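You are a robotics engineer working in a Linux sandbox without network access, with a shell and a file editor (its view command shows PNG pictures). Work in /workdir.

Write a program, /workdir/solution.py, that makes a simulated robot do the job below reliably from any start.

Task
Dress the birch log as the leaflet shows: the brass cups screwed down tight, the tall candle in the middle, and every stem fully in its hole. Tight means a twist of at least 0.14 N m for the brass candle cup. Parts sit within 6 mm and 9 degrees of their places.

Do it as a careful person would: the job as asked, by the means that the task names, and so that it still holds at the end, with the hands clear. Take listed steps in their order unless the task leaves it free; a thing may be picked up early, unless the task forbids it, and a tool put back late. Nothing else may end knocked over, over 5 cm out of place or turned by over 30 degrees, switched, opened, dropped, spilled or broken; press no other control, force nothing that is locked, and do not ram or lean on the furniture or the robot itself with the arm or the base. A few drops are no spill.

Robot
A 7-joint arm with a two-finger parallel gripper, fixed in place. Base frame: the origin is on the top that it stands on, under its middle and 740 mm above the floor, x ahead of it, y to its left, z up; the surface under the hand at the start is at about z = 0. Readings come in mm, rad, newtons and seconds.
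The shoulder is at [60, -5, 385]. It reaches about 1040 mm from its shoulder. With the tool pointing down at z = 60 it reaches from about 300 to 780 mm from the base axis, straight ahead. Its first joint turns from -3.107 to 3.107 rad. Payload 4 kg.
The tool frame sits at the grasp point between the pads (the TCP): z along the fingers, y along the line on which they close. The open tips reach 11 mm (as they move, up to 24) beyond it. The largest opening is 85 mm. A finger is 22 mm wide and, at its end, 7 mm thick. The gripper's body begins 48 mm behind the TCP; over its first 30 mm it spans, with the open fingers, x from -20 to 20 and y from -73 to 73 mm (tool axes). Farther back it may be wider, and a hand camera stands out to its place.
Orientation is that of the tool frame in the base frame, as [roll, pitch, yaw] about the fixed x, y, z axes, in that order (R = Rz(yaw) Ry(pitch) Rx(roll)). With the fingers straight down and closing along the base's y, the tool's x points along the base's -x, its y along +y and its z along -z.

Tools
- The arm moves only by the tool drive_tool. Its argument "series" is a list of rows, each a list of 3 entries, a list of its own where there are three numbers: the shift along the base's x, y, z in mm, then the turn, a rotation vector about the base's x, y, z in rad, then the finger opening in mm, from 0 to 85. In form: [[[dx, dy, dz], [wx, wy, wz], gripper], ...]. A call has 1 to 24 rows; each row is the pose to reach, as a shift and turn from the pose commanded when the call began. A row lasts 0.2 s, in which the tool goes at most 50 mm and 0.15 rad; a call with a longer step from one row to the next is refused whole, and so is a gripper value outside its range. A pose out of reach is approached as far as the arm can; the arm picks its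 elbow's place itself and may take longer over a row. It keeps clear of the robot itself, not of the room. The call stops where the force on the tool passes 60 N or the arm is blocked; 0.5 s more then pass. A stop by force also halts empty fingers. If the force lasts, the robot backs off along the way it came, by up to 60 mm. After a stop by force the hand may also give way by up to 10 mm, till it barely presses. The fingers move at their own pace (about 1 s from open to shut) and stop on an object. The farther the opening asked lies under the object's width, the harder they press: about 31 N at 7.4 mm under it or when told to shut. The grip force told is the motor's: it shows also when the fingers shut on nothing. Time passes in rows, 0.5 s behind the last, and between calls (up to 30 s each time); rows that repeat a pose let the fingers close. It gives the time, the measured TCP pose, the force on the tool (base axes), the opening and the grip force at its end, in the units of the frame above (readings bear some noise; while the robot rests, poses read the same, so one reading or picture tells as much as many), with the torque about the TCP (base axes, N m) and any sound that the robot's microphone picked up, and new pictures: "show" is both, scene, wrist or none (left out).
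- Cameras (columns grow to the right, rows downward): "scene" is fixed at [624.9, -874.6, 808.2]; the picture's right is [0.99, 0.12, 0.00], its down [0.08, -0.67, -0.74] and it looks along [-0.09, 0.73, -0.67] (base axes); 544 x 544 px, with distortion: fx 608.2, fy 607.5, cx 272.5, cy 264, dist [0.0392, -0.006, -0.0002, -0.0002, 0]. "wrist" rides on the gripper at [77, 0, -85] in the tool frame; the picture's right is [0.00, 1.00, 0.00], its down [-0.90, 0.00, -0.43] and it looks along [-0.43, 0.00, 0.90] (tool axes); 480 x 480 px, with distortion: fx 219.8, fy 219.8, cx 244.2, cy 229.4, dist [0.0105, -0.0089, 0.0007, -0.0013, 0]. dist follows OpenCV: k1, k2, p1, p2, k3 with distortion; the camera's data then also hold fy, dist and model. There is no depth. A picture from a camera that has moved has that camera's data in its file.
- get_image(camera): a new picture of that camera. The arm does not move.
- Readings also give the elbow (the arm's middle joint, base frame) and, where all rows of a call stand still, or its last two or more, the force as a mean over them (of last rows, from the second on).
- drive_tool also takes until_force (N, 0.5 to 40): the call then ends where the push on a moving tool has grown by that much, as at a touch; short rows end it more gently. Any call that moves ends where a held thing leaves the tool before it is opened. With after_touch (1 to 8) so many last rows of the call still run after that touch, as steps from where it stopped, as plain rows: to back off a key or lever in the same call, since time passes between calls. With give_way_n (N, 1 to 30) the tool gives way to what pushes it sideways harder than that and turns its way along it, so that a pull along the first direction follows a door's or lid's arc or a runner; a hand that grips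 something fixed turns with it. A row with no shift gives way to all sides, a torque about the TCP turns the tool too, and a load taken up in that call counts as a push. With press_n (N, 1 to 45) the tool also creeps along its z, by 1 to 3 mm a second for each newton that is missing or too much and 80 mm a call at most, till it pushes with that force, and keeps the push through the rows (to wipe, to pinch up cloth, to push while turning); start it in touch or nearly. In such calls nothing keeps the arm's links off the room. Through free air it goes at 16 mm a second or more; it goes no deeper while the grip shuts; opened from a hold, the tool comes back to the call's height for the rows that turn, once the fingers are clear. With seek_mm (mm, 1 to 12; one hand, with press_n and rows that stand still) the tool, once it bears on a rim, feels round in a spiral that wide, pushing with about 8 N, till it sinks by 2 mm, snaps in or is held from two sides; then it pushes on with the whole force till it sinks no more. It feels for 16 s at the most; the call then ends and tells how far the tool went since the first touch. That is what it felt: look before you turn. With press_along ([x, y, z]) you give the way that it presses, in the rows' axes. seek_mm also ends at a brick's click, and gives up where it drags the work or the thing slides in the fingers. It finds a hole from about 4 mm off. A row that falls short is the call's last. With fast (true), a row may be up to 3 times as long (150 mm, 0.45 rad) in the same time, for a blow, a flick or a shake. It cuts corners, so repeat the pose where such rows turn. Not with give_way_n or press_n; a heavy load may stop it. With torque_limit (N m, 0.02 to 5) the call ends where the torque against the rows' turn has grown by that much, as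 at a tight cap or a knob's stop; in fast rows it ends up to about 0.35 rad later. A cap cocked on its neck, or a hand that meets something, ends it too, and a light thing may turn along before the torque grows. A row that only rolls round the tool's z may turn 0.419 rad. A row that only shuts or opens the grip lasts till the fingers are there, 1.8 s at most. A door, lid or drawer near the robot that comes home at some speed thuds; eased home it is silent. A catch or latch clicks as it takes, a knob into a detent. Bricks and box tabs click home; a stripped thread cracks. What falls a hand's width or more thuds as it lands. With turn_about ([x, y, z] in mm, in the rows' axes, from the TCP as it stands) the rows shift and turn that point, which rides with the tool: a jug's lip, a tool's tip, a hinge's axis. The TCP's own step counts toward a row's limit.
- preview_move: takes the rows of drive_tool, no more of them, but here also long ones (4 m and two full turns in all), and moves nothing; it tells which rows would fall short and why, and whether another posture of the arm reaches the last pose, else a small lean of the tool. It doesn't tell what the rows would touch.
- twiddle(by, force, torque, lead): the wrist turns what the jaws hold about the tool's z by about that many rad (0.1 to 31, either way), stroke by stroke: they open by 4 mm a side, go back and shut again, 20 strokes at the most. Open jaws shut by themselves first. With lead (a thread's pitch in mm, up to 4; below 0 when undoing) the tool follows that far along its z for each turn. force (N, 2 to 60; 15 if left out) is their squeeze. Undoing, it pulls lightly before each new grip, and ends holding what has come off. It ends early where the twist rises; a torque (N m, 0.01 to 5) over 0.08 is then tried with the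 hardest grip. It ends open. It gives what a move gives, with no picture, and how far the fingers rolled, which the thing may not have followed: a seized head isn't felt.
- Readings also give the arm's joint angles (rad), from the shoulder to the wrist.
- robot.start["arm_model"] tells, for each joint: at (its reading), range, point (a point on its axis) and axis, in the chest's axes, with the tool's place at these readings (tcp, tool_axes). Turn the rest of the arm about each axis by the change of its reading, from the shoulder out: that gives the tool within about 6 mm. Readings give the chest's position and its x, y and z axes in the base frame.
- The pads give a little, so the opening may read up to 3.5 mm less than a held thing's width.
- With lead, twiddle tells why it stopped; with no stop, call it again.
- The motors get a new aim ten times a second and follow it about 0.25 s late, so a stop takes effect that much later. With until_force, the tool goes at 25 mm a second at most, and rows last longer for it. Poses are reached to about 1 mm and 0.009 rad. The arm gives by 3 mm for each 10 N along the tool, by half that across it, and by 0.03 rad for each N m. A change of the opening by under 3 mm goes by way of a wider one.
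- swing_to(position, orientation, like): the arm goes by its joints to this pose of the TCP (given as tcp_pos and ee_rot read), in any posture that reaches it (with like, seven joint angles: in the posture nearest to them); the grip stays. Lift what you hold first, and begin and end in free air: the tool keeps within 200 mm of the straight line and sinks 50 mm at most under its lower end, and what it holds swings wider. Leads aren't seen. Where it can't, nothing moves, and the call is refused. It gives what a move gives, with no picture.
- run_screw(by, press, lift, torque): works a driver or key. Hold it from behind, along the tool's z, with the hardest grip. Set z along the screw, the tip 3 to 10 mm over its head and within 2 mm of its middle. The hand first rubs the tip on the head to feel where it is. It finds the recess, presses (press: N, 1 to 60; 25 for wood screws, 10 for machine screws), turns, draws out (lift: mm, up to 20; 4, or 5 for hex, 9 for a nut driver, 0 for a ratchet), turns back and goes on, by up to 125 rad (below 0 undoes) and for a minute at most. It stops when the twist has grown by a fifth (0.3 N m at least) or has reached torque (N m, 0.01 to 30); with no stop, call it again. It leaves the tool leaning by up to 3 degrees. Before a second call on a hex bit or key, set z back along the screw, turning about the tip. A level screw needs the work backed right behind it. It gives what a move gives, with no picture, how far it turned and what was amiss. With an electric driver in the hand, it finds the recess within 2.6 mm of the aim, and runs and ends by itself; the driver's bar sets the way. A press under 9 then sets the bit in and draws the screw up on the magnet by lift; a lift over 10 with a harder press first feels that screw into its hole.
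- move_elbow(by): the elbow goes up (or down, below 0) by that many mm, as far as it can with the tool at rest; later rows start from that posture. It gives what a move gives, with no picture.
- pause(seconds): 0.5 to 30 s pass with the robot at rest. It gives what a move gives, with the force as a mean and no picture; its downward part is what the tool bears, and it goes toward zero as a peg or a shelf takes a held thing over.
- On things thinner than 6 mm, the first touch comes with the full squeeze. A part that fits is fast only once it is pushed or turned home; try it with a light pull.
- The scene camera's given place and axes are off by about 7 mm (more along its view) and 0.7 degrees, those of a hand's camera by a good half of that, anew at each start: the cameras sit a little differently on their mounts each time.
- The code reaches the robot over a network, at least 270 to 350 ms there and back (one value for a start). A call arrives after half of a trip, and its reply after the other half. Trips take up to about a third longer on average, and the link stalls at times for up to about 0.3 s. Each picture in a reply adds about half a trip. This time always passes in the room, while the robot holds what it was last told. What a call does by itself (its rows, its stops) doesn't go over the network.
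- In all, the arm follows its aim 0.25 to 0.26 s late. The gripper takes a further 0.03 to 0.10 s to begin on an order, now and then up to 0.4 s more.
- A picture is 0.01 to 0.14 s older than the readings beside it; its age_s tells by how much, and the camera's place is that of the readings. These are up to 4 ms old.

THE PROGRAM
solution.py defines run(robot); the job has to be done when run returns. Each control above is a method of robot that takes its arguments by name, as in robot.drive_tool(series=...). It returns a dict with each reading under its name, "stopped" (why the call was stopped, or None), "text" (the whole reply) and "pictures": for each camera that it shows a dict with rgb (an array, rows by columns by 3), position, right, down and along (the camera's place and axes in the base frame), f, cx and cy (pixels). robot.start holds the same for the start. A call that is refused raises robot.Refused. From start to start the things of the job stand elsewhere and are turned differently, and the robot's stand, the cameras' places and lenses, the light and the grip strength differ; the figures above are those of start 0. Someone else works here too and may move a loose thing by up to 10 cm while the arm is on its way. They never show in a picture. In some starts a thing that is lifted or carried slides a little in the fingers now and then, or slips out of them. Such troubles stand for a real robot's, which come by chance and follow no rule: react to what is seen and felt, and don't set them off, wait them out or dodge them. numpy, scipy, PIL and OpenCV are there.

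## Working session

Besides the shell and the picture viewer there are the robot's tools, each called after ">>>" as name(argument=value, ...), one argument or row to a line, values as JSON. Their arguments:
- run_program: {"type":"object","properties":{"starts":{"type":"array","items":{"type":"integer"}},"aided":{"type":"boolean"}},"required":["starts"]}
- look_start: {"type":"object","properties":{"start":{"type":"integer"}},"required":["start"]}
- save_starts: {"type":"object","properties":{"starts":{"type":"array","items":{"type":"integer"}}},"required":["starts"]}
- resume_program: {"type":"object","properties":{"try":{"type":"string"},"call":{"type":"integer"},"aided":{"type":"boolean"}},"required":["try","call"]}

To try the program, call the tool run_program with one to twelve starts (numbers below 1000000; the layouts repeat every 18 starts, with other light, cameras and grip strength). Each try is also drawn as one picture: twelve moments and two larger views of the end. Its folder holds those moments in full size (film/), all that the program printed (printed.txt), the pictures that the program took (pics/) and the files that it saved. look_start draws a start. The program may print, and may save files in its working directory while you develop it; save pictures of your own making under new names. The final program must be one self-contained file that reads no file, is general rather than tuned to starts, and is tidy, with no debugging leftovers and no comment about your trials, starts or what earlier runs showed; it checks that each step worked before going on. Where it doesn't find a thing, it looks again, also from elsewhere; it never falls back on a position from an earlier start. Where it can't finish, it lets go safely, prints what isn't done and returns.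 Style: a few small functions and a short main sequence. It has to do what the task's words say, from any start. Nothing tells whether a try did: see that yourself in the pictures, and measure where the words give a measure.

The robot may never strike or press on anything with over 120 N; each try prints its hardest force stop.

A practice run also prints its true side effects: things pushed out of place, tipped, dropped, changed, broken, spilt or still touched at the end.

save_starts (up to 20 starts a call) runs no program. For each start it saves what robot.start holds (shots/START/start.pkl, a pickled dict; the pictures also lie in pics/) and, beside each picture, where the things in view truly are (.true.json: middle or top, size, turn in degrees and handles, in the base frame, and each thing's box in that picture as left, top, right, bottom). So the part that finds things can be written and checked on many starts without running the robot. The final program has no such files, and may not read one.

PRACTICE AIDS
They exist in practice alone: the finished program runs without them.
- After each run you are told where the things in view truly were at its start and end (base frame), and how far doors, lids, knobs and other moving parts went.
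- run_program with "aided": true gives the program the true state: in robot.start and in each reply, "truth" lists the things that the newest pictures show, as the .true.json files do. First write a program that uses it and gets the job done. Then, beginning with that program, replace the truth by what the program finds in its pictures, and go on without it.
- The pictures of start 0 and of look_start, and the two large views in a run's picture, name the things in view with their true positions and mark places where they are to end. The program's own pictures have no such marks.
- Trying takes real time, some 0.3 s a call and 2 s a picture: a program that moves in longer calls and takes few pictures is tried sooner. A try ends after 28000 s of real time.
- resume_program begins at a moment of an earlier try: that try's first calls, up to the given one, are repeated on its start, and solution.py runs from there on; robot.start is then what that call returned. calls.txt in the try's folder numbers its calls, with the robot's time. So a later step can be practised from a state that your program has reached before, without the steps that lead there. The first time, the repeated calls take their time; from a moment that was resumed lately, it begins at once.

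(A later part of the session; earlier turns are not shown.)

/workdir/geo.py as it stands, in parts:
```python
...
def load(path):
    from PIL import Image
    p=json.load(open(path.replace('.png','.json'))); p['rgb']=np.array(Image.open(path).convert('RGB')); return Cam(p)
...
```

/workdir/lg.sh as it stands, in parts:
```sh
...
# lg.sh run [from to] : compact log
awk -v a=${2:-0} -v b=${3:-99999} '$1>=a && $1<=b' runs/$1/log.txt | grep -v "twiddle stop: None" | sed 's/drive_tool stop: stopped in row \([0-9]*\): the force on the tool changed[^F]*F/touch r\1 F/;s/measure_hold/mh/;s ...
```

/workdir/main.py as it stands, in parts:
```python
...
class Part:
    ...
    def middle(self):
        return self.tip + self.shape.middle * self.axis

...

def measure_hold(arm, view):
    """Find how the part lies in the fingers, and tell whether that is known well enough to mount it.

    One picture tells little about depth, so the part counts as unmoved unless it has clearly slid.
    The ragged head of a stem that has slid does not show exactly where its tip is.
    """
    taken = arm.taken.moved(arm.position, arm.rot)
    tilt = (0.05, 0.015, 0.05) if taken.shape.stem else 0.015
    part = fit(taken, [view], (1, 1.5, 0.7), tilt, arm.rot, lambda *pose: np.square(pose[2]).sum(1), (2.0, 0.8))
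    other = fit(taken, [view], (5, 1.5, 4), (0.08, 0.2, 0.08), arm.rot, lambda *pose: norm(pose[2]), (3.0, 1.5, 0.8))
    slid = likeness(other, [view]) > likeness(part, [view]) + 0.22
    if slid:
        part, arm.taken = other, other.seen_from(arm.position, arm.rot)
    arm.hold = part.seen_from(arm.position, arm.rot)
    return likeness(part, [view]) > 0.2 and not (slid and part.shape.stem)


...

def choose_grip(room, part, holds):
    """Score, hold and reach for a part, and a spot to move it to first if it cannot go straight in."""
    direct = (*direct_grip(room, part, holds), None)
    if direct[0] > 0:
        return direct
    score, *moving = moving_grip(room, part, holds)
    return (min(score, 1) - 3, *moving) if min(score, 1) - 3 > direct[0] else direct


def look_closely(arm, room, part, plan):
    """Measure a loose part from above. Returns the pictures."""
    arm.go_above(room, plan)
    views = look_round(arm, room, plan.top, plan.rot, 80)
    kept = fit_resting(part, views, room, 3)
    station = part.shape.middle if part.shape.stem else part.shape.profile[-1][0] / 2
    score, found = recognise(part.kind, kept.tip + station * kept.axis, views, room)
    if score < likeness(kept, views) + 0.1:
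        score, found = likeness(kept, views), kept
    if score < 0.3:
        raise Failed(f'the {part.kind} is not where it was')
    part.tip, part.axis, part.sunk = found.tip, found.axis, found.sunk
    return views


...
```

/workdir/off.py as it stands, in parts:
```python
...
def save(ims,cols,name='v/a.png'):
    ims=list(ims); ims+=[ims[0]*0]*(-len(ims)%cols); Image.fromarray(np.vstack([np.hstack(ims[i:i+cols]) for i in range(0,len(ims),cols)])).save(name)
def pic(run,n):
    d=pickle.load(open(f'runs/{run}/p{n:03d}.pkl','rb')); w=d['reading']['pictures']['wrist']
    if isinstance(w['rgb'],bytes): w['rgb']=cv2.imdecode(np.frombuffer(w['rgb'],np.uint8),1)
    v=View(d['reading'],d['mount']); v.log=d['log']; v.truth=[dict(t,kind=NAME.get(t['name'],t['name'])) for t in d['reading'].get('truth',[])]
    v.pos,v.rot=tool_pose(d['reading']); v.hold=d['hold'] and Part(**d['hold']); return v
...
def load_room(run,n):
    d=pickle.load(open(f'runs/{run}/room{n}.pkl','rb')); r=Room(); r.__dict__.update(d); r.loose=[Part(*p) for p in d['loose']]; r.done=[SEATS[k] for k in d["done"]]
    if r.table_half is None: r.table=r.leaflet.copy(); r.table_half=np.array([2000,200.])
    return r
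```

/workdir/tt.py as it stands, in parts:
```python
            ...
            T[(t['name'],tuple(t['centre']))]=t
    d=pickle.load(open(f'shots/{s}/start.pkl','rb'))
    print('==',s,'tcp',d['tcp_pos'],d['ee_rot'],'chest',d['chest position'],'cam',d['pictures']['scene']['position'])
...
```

>>> run_program(
  starts=[21,47,24,49],
  aided=true,
)

```text
start 21: the program ran to its end; ended at 2517 s after 1189 calls; force stops 0; side effects: none; picture: runs/021_start21/film.png
truly, at the start (base frame, mm): birch log middle [310.0, 275.0, 43.0], turned -90.0 degrees; short candle middle [409.0, 520.0, 53.0], turned -96.0 degrees; tall candle middle [415.0, 574.0, 73.0], turned -96.0 degrees; short candle middle [403.0, 465.0, 53.0], turned -96.0 degrees; pine cone middle [153.0, 199.0, 22.0], turned -104.0 degrees; berry sprig middle [207.0, 131.0, 13.0], turned 24.0 degrees; pine cone middle [506.0, -163.0, 22.0], turned -62.0 degrees; white rose middle [194.0, -242.0, 39.0], turned 179.0 degrees; pine sprig middle [287.0, -44.0, 70.0], turned -85.0 degrees; berry sprig middle [233.0, -258.0, 13.0], turned 149.0 degrees; pine sprig middle [417.0, 276.0, 24.0], turned 1.0 degrees; pine sprig middle [456.0, -29.0, 24.0], turned -12.0 degrees; pine sprig middle [365.0, -234.0, 24.0], turned 52.0 degrees; brass candle cup middle [214.0, 349.0, 17.0], turned -82.0 degrees; brass candle cup middle [244.0, 524.0, 17.0], turned 122.0 degrees; brass candle cup middle [182.0, 658.0, 17.0], turned -149.0 degrees
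truly, at the end (base frame, mm): birch log middle [310.0, 275.0, 43.0], turned -90.0 degrees; short candle middle [310.0, 363.0, 135.0], turned -101.0 degrees; tall candle middle [311.0, 275.0, 155.0], turned -103.0 degrees; short candle middle [311.0, 186.0, 135.0], turned -121.0 degrees; pine cone middle [263.0, 219.0, 81.0], turned -118.0 degrees; berry sprig middle [265.0, 165.0, 80.0], turned -94.0 degrees; pine cone middle [263.0, 331.0, 81.0], turned -74.0 degrees; white rose middle [265.0, 275.0, 79.0], turned -102.0 degrees; pine sprig middle [310.0, 439.0, 101.0], turned -161.0 degrees; berry sprig middle [265.0, 385.0, 80.0], turned -62.0 degrees; pine sprig middle [365.0, 225.0, 97.0], turned 87.0 degrees; pine sprig middle [310.0, 110.0, 101.0], turned -5.0 degrees; pine sprig middle [365.0, 325.0, 97.0], turned -25.0 degrees; brass candle cup middle [310.0, 187.0, 93.0], turned -65.0 degrees; brass candle cup middle [310.0, 363.0, 93.0], turned -97.0 degrees; brass candle cup middle [310.0, 275.0, 93.0], turned -169.0 degrees
877 the pine is not where it was
1216 the fingers did not get the rose

start 47: the program ran to its end; ended at 6818 s after 2875 calls; force stops 12, the hardest at 80 N; side effects: log pine is still touched; pressed on wall front with the arm or base; picture: runs/021_start47/film.png
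truly, at the start (base frame, mm): birch log middle [326.0, -80.0, 43.0], turned 46.0 degrees; short candle middle [273.0, 188.0, 53.0], turned -16.0 degrees; tall candle middle [220.0, 203.0, 73.0], turned -16.0 degrees; short candle middle [326.0, 173.0, 53.0], turned -16.0 degrees; pine cone middle [487.0, -416.0, 22.0], turned -128.0 degrees; berry sprig middle [815.0, -96.0, 13.0], turned -144.0 degrees; pine cone middle [457.0, -252.0, 22.0], turned 50.0 degrees; white rose middle [617.0, -62.0, 15.0], turned -145.0 degrees; pine sprig middle [888.0, -217.0, 24.0], turned -19.0 degrees; berry sprig middle [635.0, -345.0, 55.0], turned 53.0 degrees; pine sprig middle [497.0, -165.0, 24.0], turned 36.0 degrees; pine sprig middle [806.0, -393.0, 24.0], turned -73.0 degrees; pine sprig middle [523.0, -81.0, 24.0], turned -131.0 degrees; brass candle cup middle [347.0, 75.0, 17.0], turned 62.0 degrees; brass candle cup middle [272.0, 340.0, 17.0], turned -29.0 degrees; brass candle cup middle [142.0, 246.0, 17.0], turned -23.0 degrees
truly, at the end (base frame, mm): birch log middle [325.0, -79.0, 43.0], turned 46.0 degrees; short candle middle [387.0, -16.0, 135.0], turned -5.0 degrees; tall candle middle [325.0, -78.0, 155.0], turned -86.0 degrees; short candle middle [264.0, -142.0, 135.0], turned -86.0 degrees; pine cone middle [487.0, -416.0, 22.0], turned -128.0 degrees; berry sprig middle [815.0, -96.0, 13.0], turned -144.0 degrees; pine cone middle [296.0, -397.0, 22.0], turned -149.0 degrees; white rose middle [617.0, -62.0, 15.0], turned -145.0 degrees; pine sprig middle [888.0, -217.0, 24.0], turned -19.0 degrees; berry sprig middle [635.0, -345.0, 55.0], turned 53.0 degrees; pine sprig middle [320.0, 326.0, 283.0], turned -94.0 degrees; pine sprig middle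 [806.0, -393.0, 24.0], turned -73.0 degrees; pine sprig middle [440.0, 39.0, 101.0], turned 150.0 degrees; brass candle cup middle [264.0, -142.0, 93.0], turned -45.0 degrees; brass candle cup middle [325.0, -79.0, 93.0], turned -145.0 degrees; brass candle cup middle [387.0, -16.0, 93.0], turned -55.0 degrees
ay
6750 the arm was stopped on its way
6751 the arm was stopped on its way
6753 the arm was stopped on its way
6754 the arm was stopped on its way
6755 the arm was stopped on its way
6757 the arm was stopped on its way
6758 the arm was stopped on its way
6759 the arm was stopped on its way
6760 the arm was stopped on its way
6762 the arm was stopped on its way
6763 the arm was stopped on its way
6764 the arm was stopped on its way
6766 the arm was stopped on its way
6767 the arm was stopped on its way
6768 the arm was stopped on its way
6770 the arm was stopped on its way
6771 the arm was stopped on its way
6772 the arm was stopped on its way
6774 the arm was stopped on its way
6775 the arm was stopped on its way
6776 the arm was stopped on its way
6777 the arm was stopped on its way
6779 the arm was stopped on its way
6780 the arm was stopped on its way
6781 the arm was stopped on its way
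6783 the arm was stopped on its way
6784 the arm was stopped on its way
6785 the arm was stopped on its way
6787 the arm was stopped on its way
6788 the arm was stopped on its way
6789 the arm was stopped on its way
6790 the arm was stopped on its way
6792 the arm was stopped on its way
6793 the arm was stopped on its way
6794 the arm was stopped on its way
6796 the arm was stopped on its way
6797 the arm was stopped on its way
6798 the arm was stopped on its way
6799 the arm was stopped on its way
6801 the arm was stopped on its way
6802 the arm was stopped on its way
6803 the arm was stopped on its way
6805 the arm was stopped on its way
6806 the arm was stopped on its way
6807 the arm was stopped on its way
6808 the arm was stopped on its way
6810 the arm was stopped on its way
6811 the arm was stopped on its way
6812 the arm was stopped on its way
6814 the arm was stopped on its way
6815 the arm was stopped on its way
6816 the arm was stopped on its way
6817 the arm was stopped on its way
Not done: the pine at -50 mm from the middle of the log.
Not done: the pine at 50 mm from the middle of the log.
Not done: the rose at 0 mm from the middle of the log.
Not done: the cone at -56 mm from the middle of the log.
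Not done: the cone at 56 mm from the middle of the log.
Not done: the berry at -110 mm from the middle of the log.
Not done: the berry at 110 mm from the middle of the log.
Not done: the tall candle at 0 mm from the middle of the log.
Not done: the short candle at -88 mm from the middle of the log.
Not done: the short candle at 88 mm from the middle of the log.

start 24: the program ran to its end; ended at 2436 s after 1234 calls; force stops 0; side effects: none; picture: runs/021_start24/film.png
truly, at the start (base frame, mm): birch log middle [372.0, 258.0, 43.0], turned -1.0 degrees; short candle middle [-15.0, 287.0, 53.0], turned -17.0 degrees; tall candle middle [-68.0, 303.0, 73.0], turned -17.0 degrees; short candle middle [37.0, 270.0, 53.0], turned -17.0 degrees; pine cone middle [435.0, 48.0, 22.0], turned -178.0 degrees; berry sprig middle [357.0, 94.0, 13.0], turned 34.0 degrees; pine cone middle [717.0, -1.0, 22.0], turned 77.0 degrees; white rose middle [520.0, 75.0, 15.0], turned -37.0 degrees; pine sprig middle [618.0, 127.0, 30.0], turned -48.0 degrees; berry sprig middle [595.0, 499.0, 14.0], turned 20.0 degrees; pine sprig middle [467.0, 373.0, 23.0], turned 166.0 degrees; pine sprig middle [852.0, 175.0, 24.0], turned -50.0 degrees; pine sprig middle [711.0, 451.0, 24.0], turned 11.0 degrees; brass candle cup middle [198.0, 74.0, 17.0], turned -9.0 degrees; brass candle cup middle [121.0, 294.0, 17.0], turned -26.0 degrees; brass candle cup middle [277.0, 120.0, 17.0], turned 93.0 degrees
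truly, at the end (base frame, mm): birch log middle [372.0, 258.0, 43.0], turned -1.0 degrees; short candle middle [460.0, 257.0, 135.0], turned -36.0 degrees; tall candle middle [372.0, 258.0, 155.0], turned -6.0 degrees; short candle middle [284.0, 259.0, 135.0], turned -28.0 degrees; pine cone middle [316.0, 211.0, 81.0], turned -115.0 degrees; berry sprig middle [482.0, 211.0, 80.0], turned -38.0 degrees; pine cone middle [428.0, 210.0, 81.0], turned -57.0 degrees; white rose middle [372.0, 213.0, 79.0], turned -63.0 degrees; pine sprig middle [423.0, 312.0, 97.0], turned -178.0 degrees; berry sprig middle [262.0, 214.0, 80.0], turned -85.0 degrees; pine sprig middle [323.0, 313.0, 97.0], turned -141.0 degrees; pine sprig middle [208.0, 260.0, 101.0], turned -87.0 degrees; pine sprig middle [537.0, 256.0, 101.0], turned -6.0 degrees; brass candle cup middle [460.0, 257.0, 93.0], turned -8.0 degrees; brass candle cup middle [372.0, 258.0, 93.0], turned -166.0 degrees; brass candle cup middle [284.0, 259.0, 93.0], turned -35.0 degrees
847 the pine is not where it was

start 49: the program ran to its end; ended at 2535 s after 1254 calls; force stops 0; side effects: none; picture: runs/021_start49/film.png
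truly, at the start (base frame, mm): birch log middle [325.0, 162.0, 43.0], turned -25.0 degrees; short candle middle [145.0, 394.0, 53.0], turned -46.0 degrees; tall candle middle [107.0, 434.0, 73.0], turned -46.0 degrees; short candle middle [184.0, 355.0, 53.0], turned -46.0 degrees; pine cone middle [677.0, -3.0, 22.0], turned 153.0 degrees; berry sprig middle [256.0, -31.0, 14.0], turned 17.0 degrees; pine cone middle [742.0, -55.0, 22.0], turned -82.0 degrees; white rose middle [424.0, -112.0, 51.0], turned -33.0 degrees; pine sprig middle [211.0, -133.0, 24.0], turned 9.0 degrees; berry sprig middle [334.0, -256.0, 14.0], turned -34.0 degrees; pine sprig middle [435.0, -304.0, 24.0], turned -170.0 degrees; pine sprig middle [606.0, 30.0, 29.0], turned 133.0 degrees; pine sprig middle [620.0, -138.0, 55.0], turned 176.0 degrees; brass candle cup middle [185.0, 72.0, 17.0], turned 39.0 degrees; brass candle cup middle [199.0, 472.0, 17.0], turned 137.0 degrees; brass candle cup middle [83.0, 329.0, 17.0], turned -141.0 degrees
truly, at the end (base frame, mm): birch log middle [325.0, 161.0, 43.0], turned -25.0 degrees; short candle middle [245.0, 198.0, 135.0], turned 131.0 degrees; tall candle middle [326.0, 161.0, 155.0], turned -104.0 degrees; short candle middle [405.0, 124.0, 135.0], turned -93.0 degrees; pine cone middle [356.0, 95.0, 81.0], turned -41.0 degrees; berry sprig middle [405.0, 73.0, 80.0], turned -49.0 degrees; pine cone middle [254.0, 143.0, 81.0], turned 21.0 degrees; white rose middle [306.0, 120.0, 79.0], turned -21.0 degrees; pine sprig middle [176.0, 232.0, 101.0], turned -112.0 degrees; berry sprig middle [206.0, 167.0, 80.0], turned -12.0 degrees; pine sprig middle [474.0, 91.0, 101.0], turned 55.0 degrees; pine sprig middle [393.0, 189.0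, 97.0], turned -174.0 degrees; pine sprig middle [303.0, 232.0, 97.0], turned 152.0 degrees; brass candle cup middle [405.0, 124.0, 93.0], turned 98.0 degrees; brass candle cup middle [325.0, 161.0, 93.0], turned 96.0 degrees; brass candle cup middle [246.0, 199.0, 93.0], turned -129.0 degrees
733 the pine has slid in the fingers
954 the pine does not go into its place
```

```bash
cd /workdir
grep -n "FAILED" runs/021_start47/log.txt | cut -c1-110 | awk '{k=$6" "$7" "$8" "$9" "$10; if(k!=p) print; p=k}' | head -70; grep -n "stop: stopped" runs/021_start47/log.txt | grep -v "force on the tool changed" | cut -c1-220 | head -8
```

```text
4:  47 c29 p13 !!! FAILED the log is not in sight
101: 955 c342 p99 !!! FAILED the pine is not where it was
104: 999 c369 p112 !!! FAILED no loose pine is in sight
109:1115 c405 p128 !!! FAILED the pine is not where it was
116:1246 c467 p157 !!! FAILED no loose pine is in sight
120:1366 c503 p173 !!! FAILED the pine is not where it was
127:1503 c566 p202 !!! FAILED no loose pine is in sight
132:1617 c601 p218 !!! FAILED the pine is not where it was
162:1871 c717 p263 !!! FAILED no loose pine is in sight
174:2004 c761 p279 !!! FAILED the pine is not where it was
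192:2159 c835 p308 !!! FAILED no loose pine is in sight
198:2239 c859 p314 !!! FAILED the fingers did not get the rose
227:2684 c1052 p387 !!! FAILED the rose is not where it was
241:2899 c1148 p425 !!! FAILED the fingers did not get the rose
268:3289 c1344 p472 !!! FAILED the cone is not where it was
281:3398 c1392 p491 !!! FAILED the fingers did not get the cone
286:3497 c1431 p507 !!! FAILED the cone is not where it was
299:3612 c1480 p526 !!! FAILED the fingers did not get the cone
304:3692 c1509 p539 !!! FAILED the arm was stopped on its way
309:3783 c1546 p555 !!! FAILED the cone is not where it was
316:3884 c1585 p571 !!! FAILED there is no good way to grip the cone
322:3990 c1622 p587 !!! FAILED the cone is not where it was
360:4249 c1757 p613 !!! FAILED the cone has slid in the fingers
369:4382 c1813 p632 !!! FAILED the cone is not where it was
381:4497 c1863 p651 !!! FAILED the fingers did not get the cone
386:4578 c1893 p664 !!! FAILED the arm was stopped on its way
391:4654 c1927 p677 !!! FAILED there is no good way to grip the cone
401:4782 c1967 p693 !!! FAILED the arm was stopped on its way
403:4800 c1976 p696 !!! FAILED the berry is not where it was
416:5035 c2079 p741 !!! FAILED no loose berry is in sight
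420:5146 c2114 p757 !!! FAILED the berry is not where it was
426:5197 c2144 p770 !!! FAILED there is no good way to grip the berry
433:5329 c2190 p789 !!! FAILED the berry is not where it was
445:5481 c2263 p821 !!! FAILED there is no good way to grip the berry
451:5602 c2301 p837 !!! FAILED the berry is not where it was
462:5726 c2351 p855 !!! FAILED row 1 steps farther than a row can; nothing moved
474:5904 c2418 p884 !!! FAILED the berry is not where it was
563:6429 c2688 p967 !!! FAILED the pine is not where it was
572:6542 c2729 p983 !!! FAILED 516.9025853081791 is not a number from -400 to 400
585:6699 c2785 p1002 !!! FAILED row 1 steps farther than a row can; nothing moved
587:6708 c2787 p1002 !!! FAILED the arm was stopped on its way
274:3382 c1382 p488     drive_tool stop: stopped in row 3: the force on the tool passed its limit at 75 N (the  F [-3.6, -2.1, 4.2] z 152.8 gap 63.2 []
275:3386 c1385 p489     drive_tool stop: stopped in row 3: the force on the tool passed its limit at 71 N (the  F [-2.7, -1.7, 1.4] z 123.4 gap 58.0 []
276:3388 c1387 p490     drive_tool stop: stopped in row 2: the force on the tool passed its limit at 67 N (the  F [-4.1, -1.1, 3.9] z 131.2 gap 59.7 []
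278:3391 c1389 p491     drive_tool stop: stopped in row 2: the force on the tool passed its limit at 80 N (the  F [-2.5, -2.4, 4.0] z 136.9 gap 61.7 []
280:3396 c1392 p491     drive_tool stop: stopped in row 4: the force on the tool passed its limit at 74 N (the  F [-4.5, -2.0, 7.6] z 140.7 gap 63.6 []
292:3598 c1470 p523     drive_tool stop: stopped in row 3: the arm was blocked; the commanded pose is now the m F [0.7, -0.6, -0.5] z 198.1 gap 61.9 []
293:3601 c1473 p524     drive_tool stop: stopped in row 4: the force on the tool passed its limit at 62 N (the  F [-6.4, -1.9, 7.6] z 128.0 gap 64.5 []
294:3603 c1475 p525     drive_tool stop: stopped in row 2: the force on the tool passed its limit at 63 N (the  F [-2.4, -2.6, 4.5] z 133.1 gap 64.8 []
```

View /workdir/runs/021_start47/film.png

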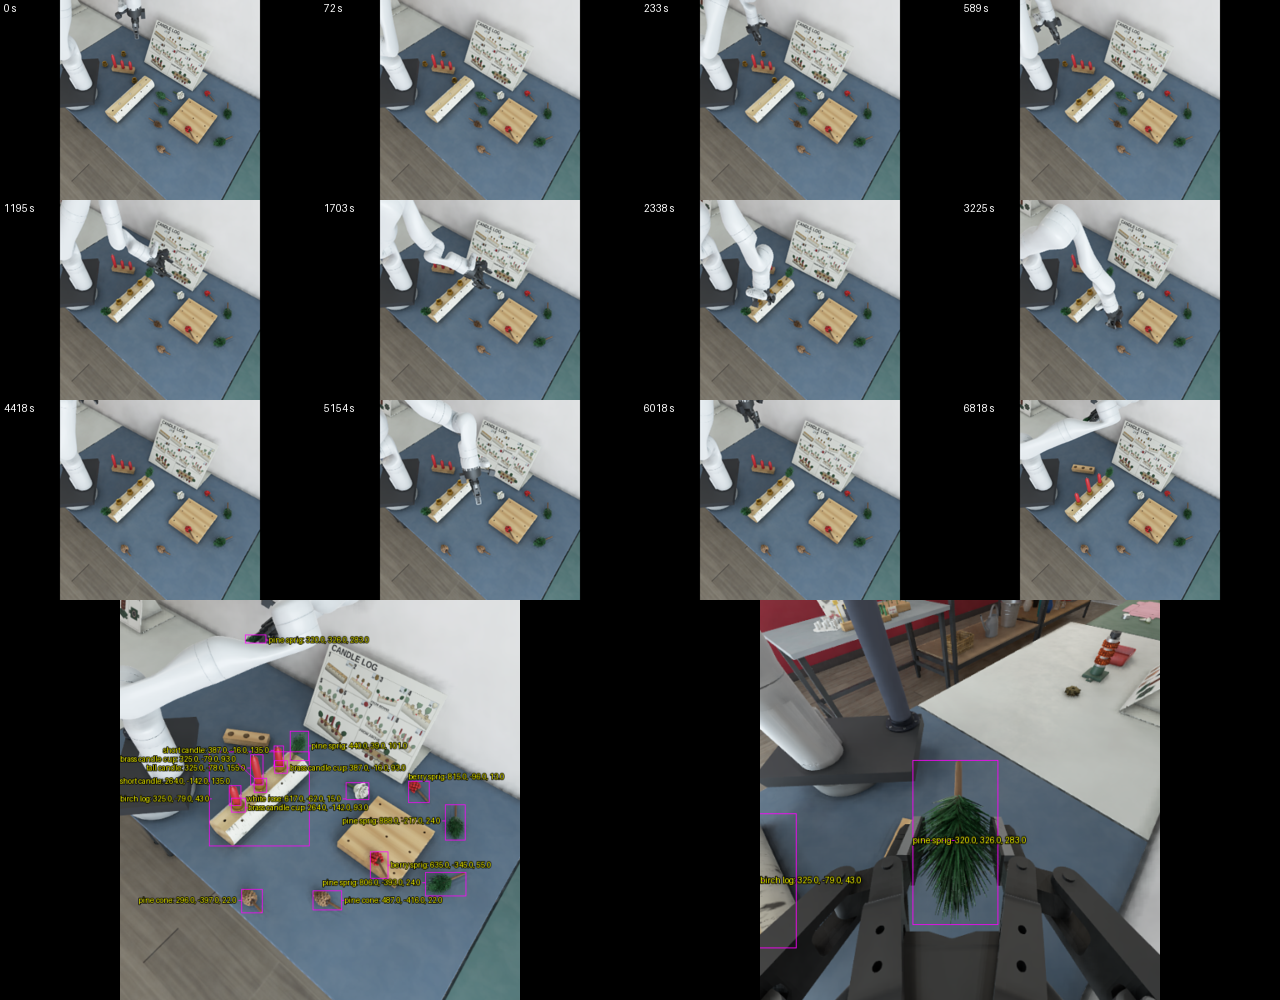

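```bash
cd /workdir && sed -n '1,14p;66,135p' runs/021_start47/log.txt | grep -v "twiddle stop: None" | sed 's/drive_tool stop: stopped in row \([0-9]*\): the force on the tool changed[^F]*F/touch r\1 F/;s/measure_hold/mh/;s/choose_grip/cg/;s/look_closely/lc/;s/aligned target/at/' | cut -c1-170
```

```text
  47 c29 p13 fit_log [-378.4,-290.8] 121.6 q 0.02 n 248
  47 c29 p13 fit_log [-391.8,-289.2] -58.3 q 0.01 n 227
  47 c29 p13 fit_log [-378.2,-290.7] 121.6 q 0.02 n 248
  47 c29 p13 !!! FAILED the log is not in sight
  93 c56 p26 fit_log [-0.0,7.3] 0.3 q 0.17 n 838
  93 c56 p26 fit_log [-0.6,-0.1] -177.3 q 0.05 n 782
  93 c56 p26 fit_log [-0.1,7.3] 0.3 q 0.17 n 839
  93 c56 p26 survey sh0.92 sh0.90 ta0.86 be0.29 be0.29 cu0.83 cu0.76 cu0.71 pi0.58 pi0.57 co0.41 co0.41 ro0.40 n=13
 163 c83 p39 fit_log [-0.7,-0.2] 0.2 q 0.55 n 1106
 163 c83 p39 survey sh0.89 sh0.87 ta0.87 be0.38 be0.27 cu0.85 cu0.79 cu0.77 pi0.66 pi0.65 pi0.28 co0.41 co0.37 ro0.32 n=14
 206 c91 p42 calibrate [2.9,-1.5,0.3,-0.0,0.6,-0.4] log [-0.4,0.0] 0.3
 208 c92 p42 cg cup [270.7,339.7,25.0] 7.6 mid[0.0,0.0,14.8] ang0 skew-0 gap53.0 lean0 
 222 c100 p45 lc 0.74 e[-1.6,0.3,-0.0] tilt0+0 yaw+0
 222 c100 p45 cg cup [270.4,340.3,25.0] 7.6 mid[0.0,0.0,14.8] ang0 skew-0 gap53.0 lean0 
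 758 c239 p74 cg pine [508.3,-182.5,23.8] 3.7 mid[0.0,0.0,10.4] ang70 skew-0 gap72.0 lean27 
 773 c247 p77 lc 0.88 e[-0.6,0.0,-3.7] tilt89-9 yaw-0
 773 c247 p77 cg pine [507.1,-179.8,23.5] 5.1 mid[0.0,0.0,10.4] ang70 skew-0 gap72.0 lean13 
 791 c257 p80 at e[0.0,-0.5,-0.8] tilt89-0 yaw-0
 805 c262 p80 clasp True asked 39.0 gap 45.8 F 24.9
 808 c264 p80 take mid[-0.1,0.0,11.5] ang70 skew0
 814 c266 p81 fit_log [-0.8,-0.1] 0.1 q 0.67 n 186
 814 c266 p81 mh 0.59 mid[0.2,0.1,11.4] ang70 skew1 e[-1.2,0.2,1.1] tilt71-1 yaw-4
 819 c269 p82 fit_log [-0.2,-0.2] 0.1 q 0.74 n 22
 819 c269 p82 mh 0.72 mid[0.6,-0.1,11.8] ang70 skew0 e[-0.3,-0.1,1.6] tilt40+0 yaw+6
 821 c270 p82 bring_to score 6.8 gap 60 lean 34 yz -0.21
 828 c273 p82 advance depth 8.9
 831 c275 p82     touch r10 F [-0.6, 0.1, 0.1] z 125.0 gap 45.8 []
 834 c276 p82     touch r3 F [-0.8, -0.9, 0.6] z 125.1 gap 45.8 []
 836 c276 p82 press_home 18.6 of 25.1
 850 c287 p85 fit_log [-0.5,-0.4] 0.1 q 0.64 n 495
 850 c287 p85 seated pine seat3 fit out 0.3 like 0.88 TRUE up/side/out [-0.4,-0.5,0.5] tilt 41 ======
 850 c287 p85 cg pine [507.8,-69.3,24.9] 3.3 mid[0.0,0.0,10.4] ang70 skew-0 gap72.0 lean34 
 865 c295 p88 lc 0.81 e[-0.5,0.3,-3.5] tilt89-8 yaw-0
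 865 c295 p88 cg pine [508.8,-68.7,23.5] 5.3 mid[0.0,0.0,10.4] ang70 skew-0 gap72.0 lean10 
 883 c305 p91 at e[-0.6,-0.1,-0.9] tilt89-0 yaw+0
 892 c308 p91 clasp True asked 42.5 gap 47.1 F 14.7
 896 c310 p91 take mid[1.0,0.0,11.2] ang70 skew0
 900 c312 p92 fit_log [-0.8,-0.1] 0.0 q 0.61 n 143
 900 c312 p92 mh 0.60 mid[1.9,0.3,11.4] ang70 skew-1 e[0.2,0.3,0.4] tilt70-0 yaw-1
 905 c315 p93 fit_log [-0.6,-0.1] 0.0 q 0.72 n 22
 905 c315 p93 mh 0.56 mid[2.5,-0.1,11.6] ang70 skew-1 e[0.5,0.3,1.2] tilt40+0 yaw-16
 908 c316 p93 bring_to score 6.6 gap 60 lean 34 yz 0.21
 916 c320 p93 advance depth 9.3
 919 c322 p93     touch r8 F [1.4, 0.7, -0.2] z 126.1 gap 46.9 []
 922 c323 p93     touch r4 F [3.0, 0.6, 0.1] z 126.3 gap 46.9 []
 924 c323 p93 press_home 18.6 of 24.7
 940 c334 p96 fit_log [-0.9,0.1] 0.0 q 0.61 n 433
 940 c334 p96 seated pine seat4 fit out -1.0 like 0.80 TRUE up/side/out [-0.8,0.8,0.8] tilt 41 ======
 940 c334 p96 cg pine [622.6,-42.2,26.2] 0.9 mid[0.0,0.0,10.4] ang70 skew-0 gap72.0 lean52 
 955 c342 p99 !!! FAILED the pine is not where it was
 999 c369 p112 fit_log [-0.7,-0.1] 0.1 q 0.55 n 1387
 999 c369 p112 survey sh0.94 sh0.90 ta0.88 be0.38 be0.28 co0.48 co0.42 ro0.37 n=8
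 999 c369 p112 !!! FAILED no loose pine is in sight
1070 c396 p125 fit_log [-0.8,-0.0] 0.1 q 0.54 n 1242
1070 c396 p125 survey sh0.98 sh0.90 ta0.86 be0.32 be0.26 pi0.37 pi0.26 co0.44 co0.41 ro0.39 n=10
1070 c396 p125 cg pine [621.8,-44.3,26.2] 1.0 mid[0.0,0.0,10.4] ang70 skew-0 gap72.0 lean52 
1105 c398 p125     elbow 97 84.79999999999995
1115 c405 p128 !!! FAILED the pine is not where it was
1158 c432 p141 fit_log [-0.8,0.0] 0.1 q 0.55 n 1429
1158 c432 p141 survey sh0.94 sh0.93 ta0.87 be0.26 pi0.27 co0.46 co0.43 ro0.51 n=8
1158 c432 p141 cg pine [622.5,-45.6,26.2] 1.0 mid[0.0,0.0,10.4] ang70 skew-0 gap72.0 lean52 
1202 c440 p144 !!! FAILED the pine is not where it was
1246 c467 p157 fit_log [-0.7,-0.1] 0.1 q 0.54 n 1281
1246 c467 p157 survey sh0.95 sh0.90 ta0.85 be0.34 be0.30 co0.31 co0.30 ro0.36 n=8
1246 c467 p157 !!! FAILED no loose pine is in sight
1317 c494 p170 fit_log [-0.8,-0.2] 0.1 q 0.55 n 1409
1317 c494 p170 survey sh0.92 sh0.90 ta0.87 be0.39 be0.36 pi0.27 co0.43 co0.42 ro0.39 n=9
1317 c494 p170 cg pine [703.0,0.7,24.8] -2.0 mid[0.0,0.0,10.4] ang105 skew-0 gap72.0 lean0 MOVE
1366 c503 p173 !!! FAILED the pine is not where it was
1414 c531 p186 fit_log [-0.7,-0.2] 0.1 q 0.54 n 1271
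1414 c531 p186 survey sh0.97 sh0.91 ta0.86 be0.34 be0.33 pi0.27 co0.41 co0.33 ro0.39 n=9
1414 c531 p186 cg pine [710.2,21.3,30.8] -2.0 mid[0.0,0.0,10.4] ang-120 skew-0 gap72.0 lean28 MOVE
1458 c539 p189 !!! FAILED the pine is not where it was
1503 c566 p202 fit_log [-0.9,-0.2] 0.2 q 0.56 n 1413
1503 c566 p202 survey sh0.92 sh0.92 ta0.88 be0.51 be0.42 co0.41 co0.38 ro0.43 n=8
1503 c566 p202 !!! FAILED no loose pine is in sight
1503 c566 p202 !!! FAILED no loose pine is in sight
1573 c593 p215 fit_log [-0.7,-0.0] 0.1 q 0.54 n 1377
1573 c593 p215 survey sh0.92 sh0.91 ta0.86 be0.38 be0.32 pi0.30 pi0.27 co0.41 co0.40 ro0.36 n=10
1573 c593 p215 cg pine [713.2,14.1,32.0] -2.0 mid[0.0,0.0,10.4] ang-150 skew-0 gap72.0 lean34 MOVE
1617 c601 p218 !!! FAILED the pine is not where it was
1661 c628 p231 fit_log [-0.7,0.1] 0.1 q 0.54 n 1240
1661 c628 p231 survey sh0.97 sh0.92 ta0.84 be0.34 be0.33 pi0.38 co0.41 co0.37 ro0.38 n=9
1661 c628 p231 cg pine [621.6,-44.2,26.2] 0.3 mid[0.0,0.0,10.4] ang70 skew-0 gap72.0 lean52 
```

```bash
cd /workdir && export OMP_NUM_THREADS=1 && python3 -c "
from off import *
for n in (1,2,3):
    r=load_room('021_start47',n); print(n,r.log.round(2),r.holder.round(2),r.leaflet.round(2),r.table.round(2),r.table_half,(r.mount*[1,1,1,57,57,57]).round(1))
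    print([(p.kind,p.middle.round().tolist()) for p in r.loose])
r=load_room('020_start29',1); print(r.log.round(2),r.holder.round(2),r.leaflet.round(2),r.table.round(2),r.table_half)
save([cv2.resize(pic('021_start47',n).picture['rgb'],(320,320)) for n in range(1,14)],5)
"
```

```text
1 [325.04 -80.04   0.81] [ 665.   -250.      0.79] [ 685.   -115.      3.87] [473.76  10.61   3.93] [677.5 687.5] [ 3.7 -0.9  0.6  0.   0.6 -0.4]
[('short candle', [325.0, 172.0, 71.0]), ('short candle', [272.0, 187.0, 71.0]), ('tall candle', [219.0, 202.0, 108.0]), ('berry', [201.0, 173.0, 19.0]), ('berry', [771.0, -55.0, 58.0]), ('cup', [141.0, 246.0, 25.0]), ('cup', [270.0, 340.0, 25.0]), ('cup', [346.0, 74.0, 25.0]), ('pine', [508.0, -182.0, 24.0]), ('pine', [508.0, -70.0, 24.0]), ('cone', [465.0, -396.0, 30.0]), ('cone', [464.0, -259.0, 20.0]), ('rose', [540.0, 176.0, 28.0])]
2 [325.25 -80.15   0.81] [ 670.   -255.      0.79] [ 685.   -115.      3.87] [473.76  10.61   3.93] [677.5 687.5] [ 3.7 -0.9  0.6  0.   0.6 -0.4]
[('short candle', [325.0, 172.0, 71.0]), ('short candle', [272.0, 187.0, 71.0]), ('tall candle', [219.0, 202.0, 108.0]), ('berry', [587.0, -334.0, 97.0]), ('berry', [774.0, -56.0, 55.0]), ('cup', [141.0, 246.0, 25.0]), ('cup', [271.0, 340.0, 25.0]), ('cup', [346.0, 75.0, 25.0]), ('pine', [508.0, -69.0, 25.0]), ('pine', [508.0, -182.0, 24.0]), ('pine', [623.0, -42.0, 26.0]), ('cone', [468.0, -259.0, 28.0]), ('cone', [535.0, 183.0, 30.0]), ('rose', [544.0, 174.0, 26.0])]
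3 [325.34 -79.13   0.81] [ 670.   -255.      0.79] [ 685.   -115.      3.87] [473.76  10.61   3.93] [677.5 687.5] [ 2.9 -1.5  0.3 -0.   0.6 -0.4]
[('short candle', [325.0, 173.0, 71.0]), ('short candle', [272.0, 188.0, 71.0]), ('tall candle', [219.0, 203.0, 108.0]), ('berry', [587.0, -334.0, 97.0]), ('berry', [772.0, -55.0, 58.0]), ('cone', [541.0, 180.0, 32.0]), ('cone', [465.0, -259.0, 20.0]), ('rose', [223.0, -163.0, 97.0])]
[325.16 -80.26   0.81] [ 670.   -250.      0.79] [570.  105.    5.5] [422.5  -22.98   5.5 ] [650.  397.5]
```

View /workdir/v/a.png

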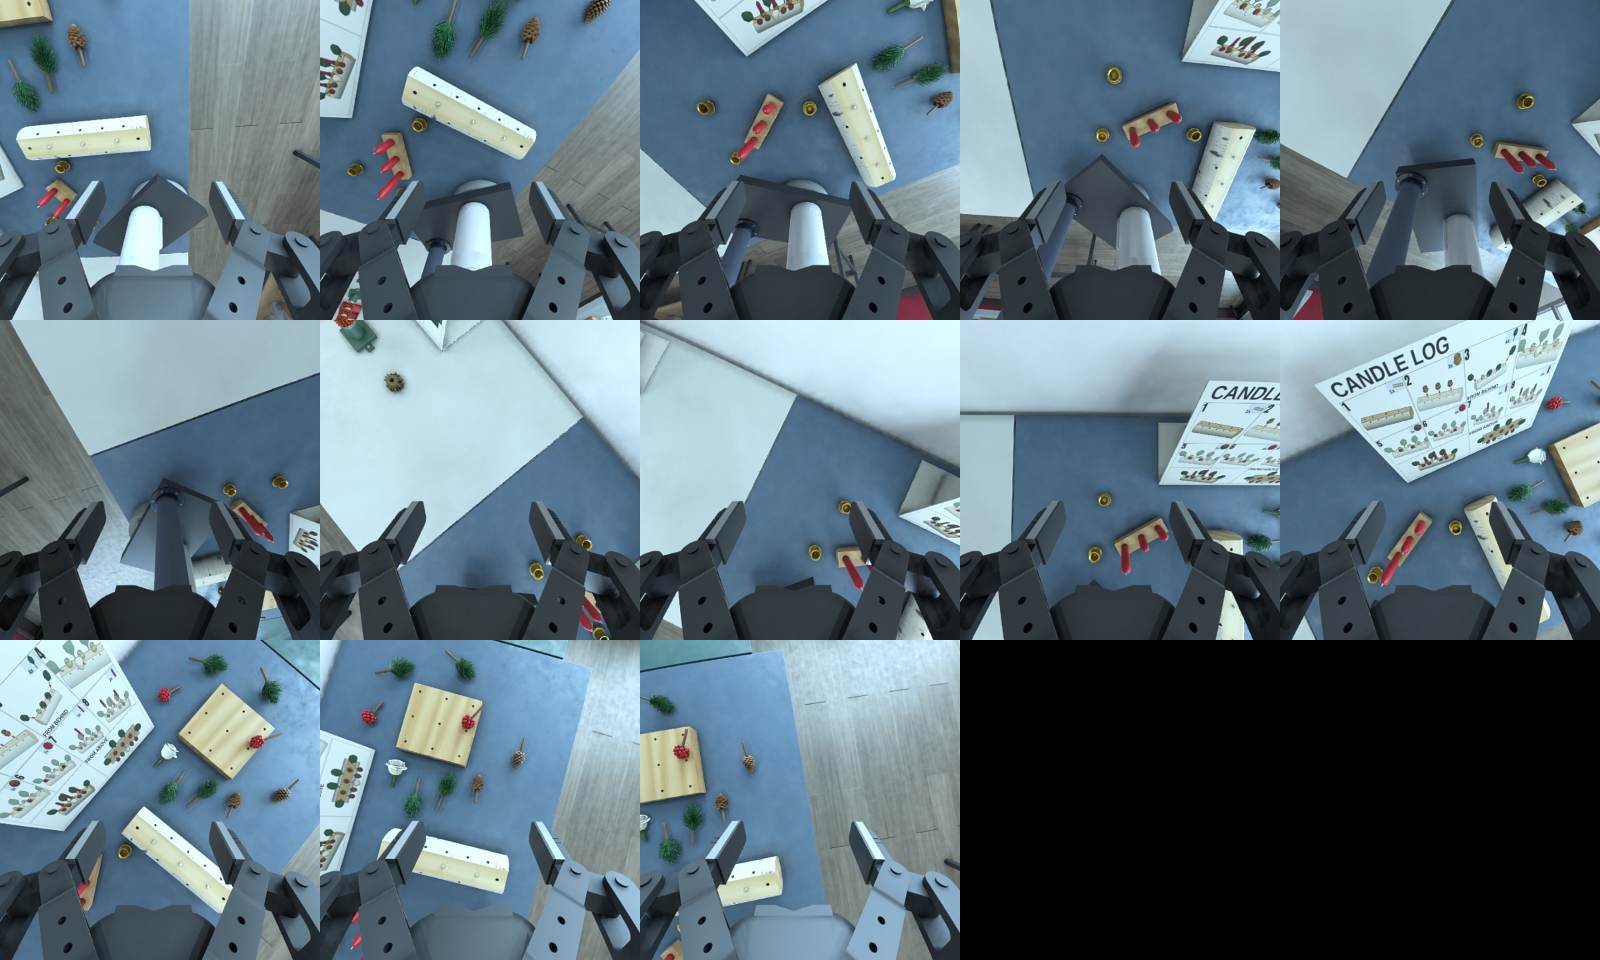

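>>> save_starts(
  starts=[100,101,102,103,104,105,106,107,108,109,110,111,112,113,114,115,116,117,118,119],
)

```text
shots/100: start.pkl, pics/000_scene.true.json, pics/000_wrist.true.json
shots/101: start.pkl, pics/000_scene.true.json, pics/000_wrist.true.json
shots/102: start.pkl, pics/000_scene.true.json, pics/000_wrist.true.json
shots/103: start.pkl, pics/000_scene.true.json, pics/000_wrist.true.json
shots/104: start.pkl, pics/000_scene.true.json, pics/000_wrist.true.json
shots/105: start.pkl, pics/000_scene.true.json, pics/000_wrist.true.json
shots/106: start.pkl, pics/000_scene.true.json, pics/000_wrist.true.json
shots/107: start.pkl, pics/000_scene.true.json, pics/000_wrist.true.json
shots/108: start.pkl, pics/000_scene.true.json, pics/000_wrist.true.json
shots/109: start.pkl, pics/000_scene.true.json, pics/000_wrist.true.json
shots/110: start.pkl, pics/000_scene.true.json, pics/000_wrist.true.json
shots/111: start.pkl, pics/000_scene.true.json, pics/000_wrist.true.json
shots/112: start.pkl, pics/000_scene.true.json, pics/000_wrist.true.json
shots/113: start.pkl, pics/000_scene.true.json, pics/000_wrist.true.json
shots/114: start.pkl, pics/000_scene.true.json, pics/000_wrist.true.json
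shots/115: start.pkl, pics/000_scene.true.json, pics/000_wrist.true.json
shots/116: start.pkl, pics/000_scene.true.json, pics/000_wrist.true.json
shots/117: start.pkl, pics/000_scene.true.json, pics/000_wrist.true.json
shots/118: start.pkl, pics/000_scene.true.json, pics/000_wrist.true.json
shots/119: start.pkl, pics/000_scene.true.json, pics/000_wrist.true.json
```

>>> save_starts(
  starts=[120,121,122,123,124,125,126,127,128,129,130,131,132,133,134,135,136,137,138,47],
)

```text
shots/120: start.pkl, pics/000_scene.true.json, pics/000_wrist.true.json
shots/121: start.pkl, pics/000_scene.true.json, pics/000_wrist.true.json
shots/122: start.pkl, pics/000_scene.true.json, pics/000_wrist.true.json
shots/123: start.pkl, pics/000_scene.true.json, pics/000_wrist.true.json
shots/124: start.pkl, pics/000_scene.true.json, pics/000_wrist.true.json
shots/125: start.pkl, pics/000_scene.true.json, pics/000_wrist.true.json
shots/126: start.pkl, pics/000_scene.true.json, pics/000_wrist.true.json
shots/127: start.pkl, pics/000_scene.true.json, pics/000_wrist.true.json
shots/128: start.pkl, pics/000_scene.true.json, pics/000_wrist.true.json
shots/129: start.pkl, pics/000_scene.true.json, pics/000_wrist.true.json
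shots/130: start.pkl, pics/000_scene.true.json, pics/000_wrist.true.json
shots/131: start.pkl, pics/000_scene.true.json, pics/000_wrist.true.json
shots/132: start.pkl, pics/000_scene.true.json, pics/000_wrist.true.json
shots/133: start.pkl, pics/000_scene.true.json, pics/000_wrist.true.json
shots/134: start.pkl, pics/000_scene.true.json, pics/000_wrist.true.json
shots/135: start.pkl, pics/000_scene.true.json, pics/000_wrist.true.json
shots/136: start.pkl, pics/000_scene.true.json, pics/000_wrist.true.json
shots/137: start.pkl, pics/000_scene.true.json, pics/000_wrist.true.json
shots/138: start.pkl, pics/000_scene.true.json, pics/000_wrist.true.json
shots/47: start.pkl, pics/000_scene.true.json, pics/000_wrist.true.json
```

```bash
cd /workdir && export OMP_NUM_THREADS=1
cat > t30.py <<'E'
from off import *
def chroma(rgb):
    rgb=rgb.astype(float); return np.log((rgb[...,0]+6)/(rgb[...,1]+6)),np.log((rgb[...,2]+6)/(rgb[...,1]+6))
ims=[];R=[]
for s in list(range(18))+list(range(100,139))+[47]:
    st=pickle.load(open(f'shots/{s}/start.pkl','rb')); rgb=st['pictures']['wrist']['rgb']; sm=cv2.GaussianBlur(rgb,(0,0),2)
    r,b=chroma(sm); palm=(slice(420,475),slice(170,320))
    up=(slice(0,260),slice(0,480)); blue=(b-r)[up]; m=blue>np.percentile(blue,90)-0.08
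    noise=np.std((rgb[...,1].astype(float)-cv2.medianBlur(rgb,5)[...,1])[palm])
    R.append((s,np.median(r[palm]),np.median(b[palm]),np.median(sm[palm]),np.median(r[up][m]),np.median(b[up][m]),np.median(sm[up][m].max(1)),noise))
    if s>=100 or s==47: ims.append(cv2.putText(cv2.resize(rgb,(200,200),interpolation=cv2.INTER_AREA),str(s),(2,196),0,.5,(255,255,0),1))
R=np.array(R); o=np.argsort(R[:,5]-R[:,4])
for x in R[o][::2]: print('%3d palm %.2f %.2f L%d | table %.2f %.2f L%d n%.1f'%tuple(x))
save(ims,8)
E
python3 t30.py
```

```text
112 palm 0.07 -0.05 L64 | table -0.07 0.06 L111 n1.8
 15 palm 0.07 -0.05 L36 | table -0.13 0.09 L101 n0.8
116 palm 0.02 -0.08 L35 | table -0.15 0.07 L110 n1.1
109 palm 0.03 -0.05 L37 | table -0.14 0.10 L128 n1.0
  7 palm 0.02 -0.04 L46 | table -0.15 0.11 L133 n1.0
132 palm 0.02 -0.02 L37 | table -0.15 0.11 L108 n0.8
106 palm 0.00 -0.03 L49 | table -0.17 0.11 L148 n0.9
 14 palm 0.02 0.00 L36 | table -0.16 0.12 L123 n2.5
108 palm 0.03 -0.02 L37 | table -0.16 0.12 L127 n0.8
  2 palm 0.02 -0.05 L37 | table -0.18 0.10 L117 n1.4
 12 palm 0.02 -0.02 L41 | table -0.17 0.12 L142 n0.8
  0 palm 0.03 0.00 L32 | table -0.17 0.13 L107 n0.8
  8 palm 0.00 0.00 L38 | table -0.17 0.13 L127 n0.8
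  9 palm 0.02 0.00 L42 | table -0.17 0.13 L146 n1.0
117 palm -0.02 0.00 L35 | table -0.18 0.13 L111 n0.9
  1 palm 0.00 0.00 L42 | table -0.18 0.13 L163 n0.9
113 palm 0.03 0.00 L30 | table -0.17 0.14 L111 n0.8
104 palm 0.03 0.00 L31 | table -0.18 0.13 L109 n0.8
 17 palm 0.04 0.00 L44 | table -0.18 0.13 L142 n0.8
138 palm -0.02 0.00 L51 | table -0.18 0.14 L181 n1.3
 11 palm 0.00 0.00 L38 | table -0.18 0.14 L139 n1.3
 16 palm 0.00 0.02 L33 | table -0.18 0.14 L121 n0.9
 13 palm 0.00 0.00 L26 | table -0.19 0.15 L115 n0.8
 10 palm 0.00 0.00 L39 | table -0.19 0.15 L130 n0.8
102 palm -0.02 0.02 L37 | table -0.20 0.15 L151 n0.8
100 palm 0.02 0.00 L43 | table -0.20 0.15 L136 n0.8
111 palm -0.06 0.05 L61 | table -0.21 0.15 L120 n0.8
134 palm -0.06 0.02 L40 | table -0.23 0.14 L147 n0.9
105 palm 0.02 0.11 L33 | table -0.18 0.22 L145 n0.8
```

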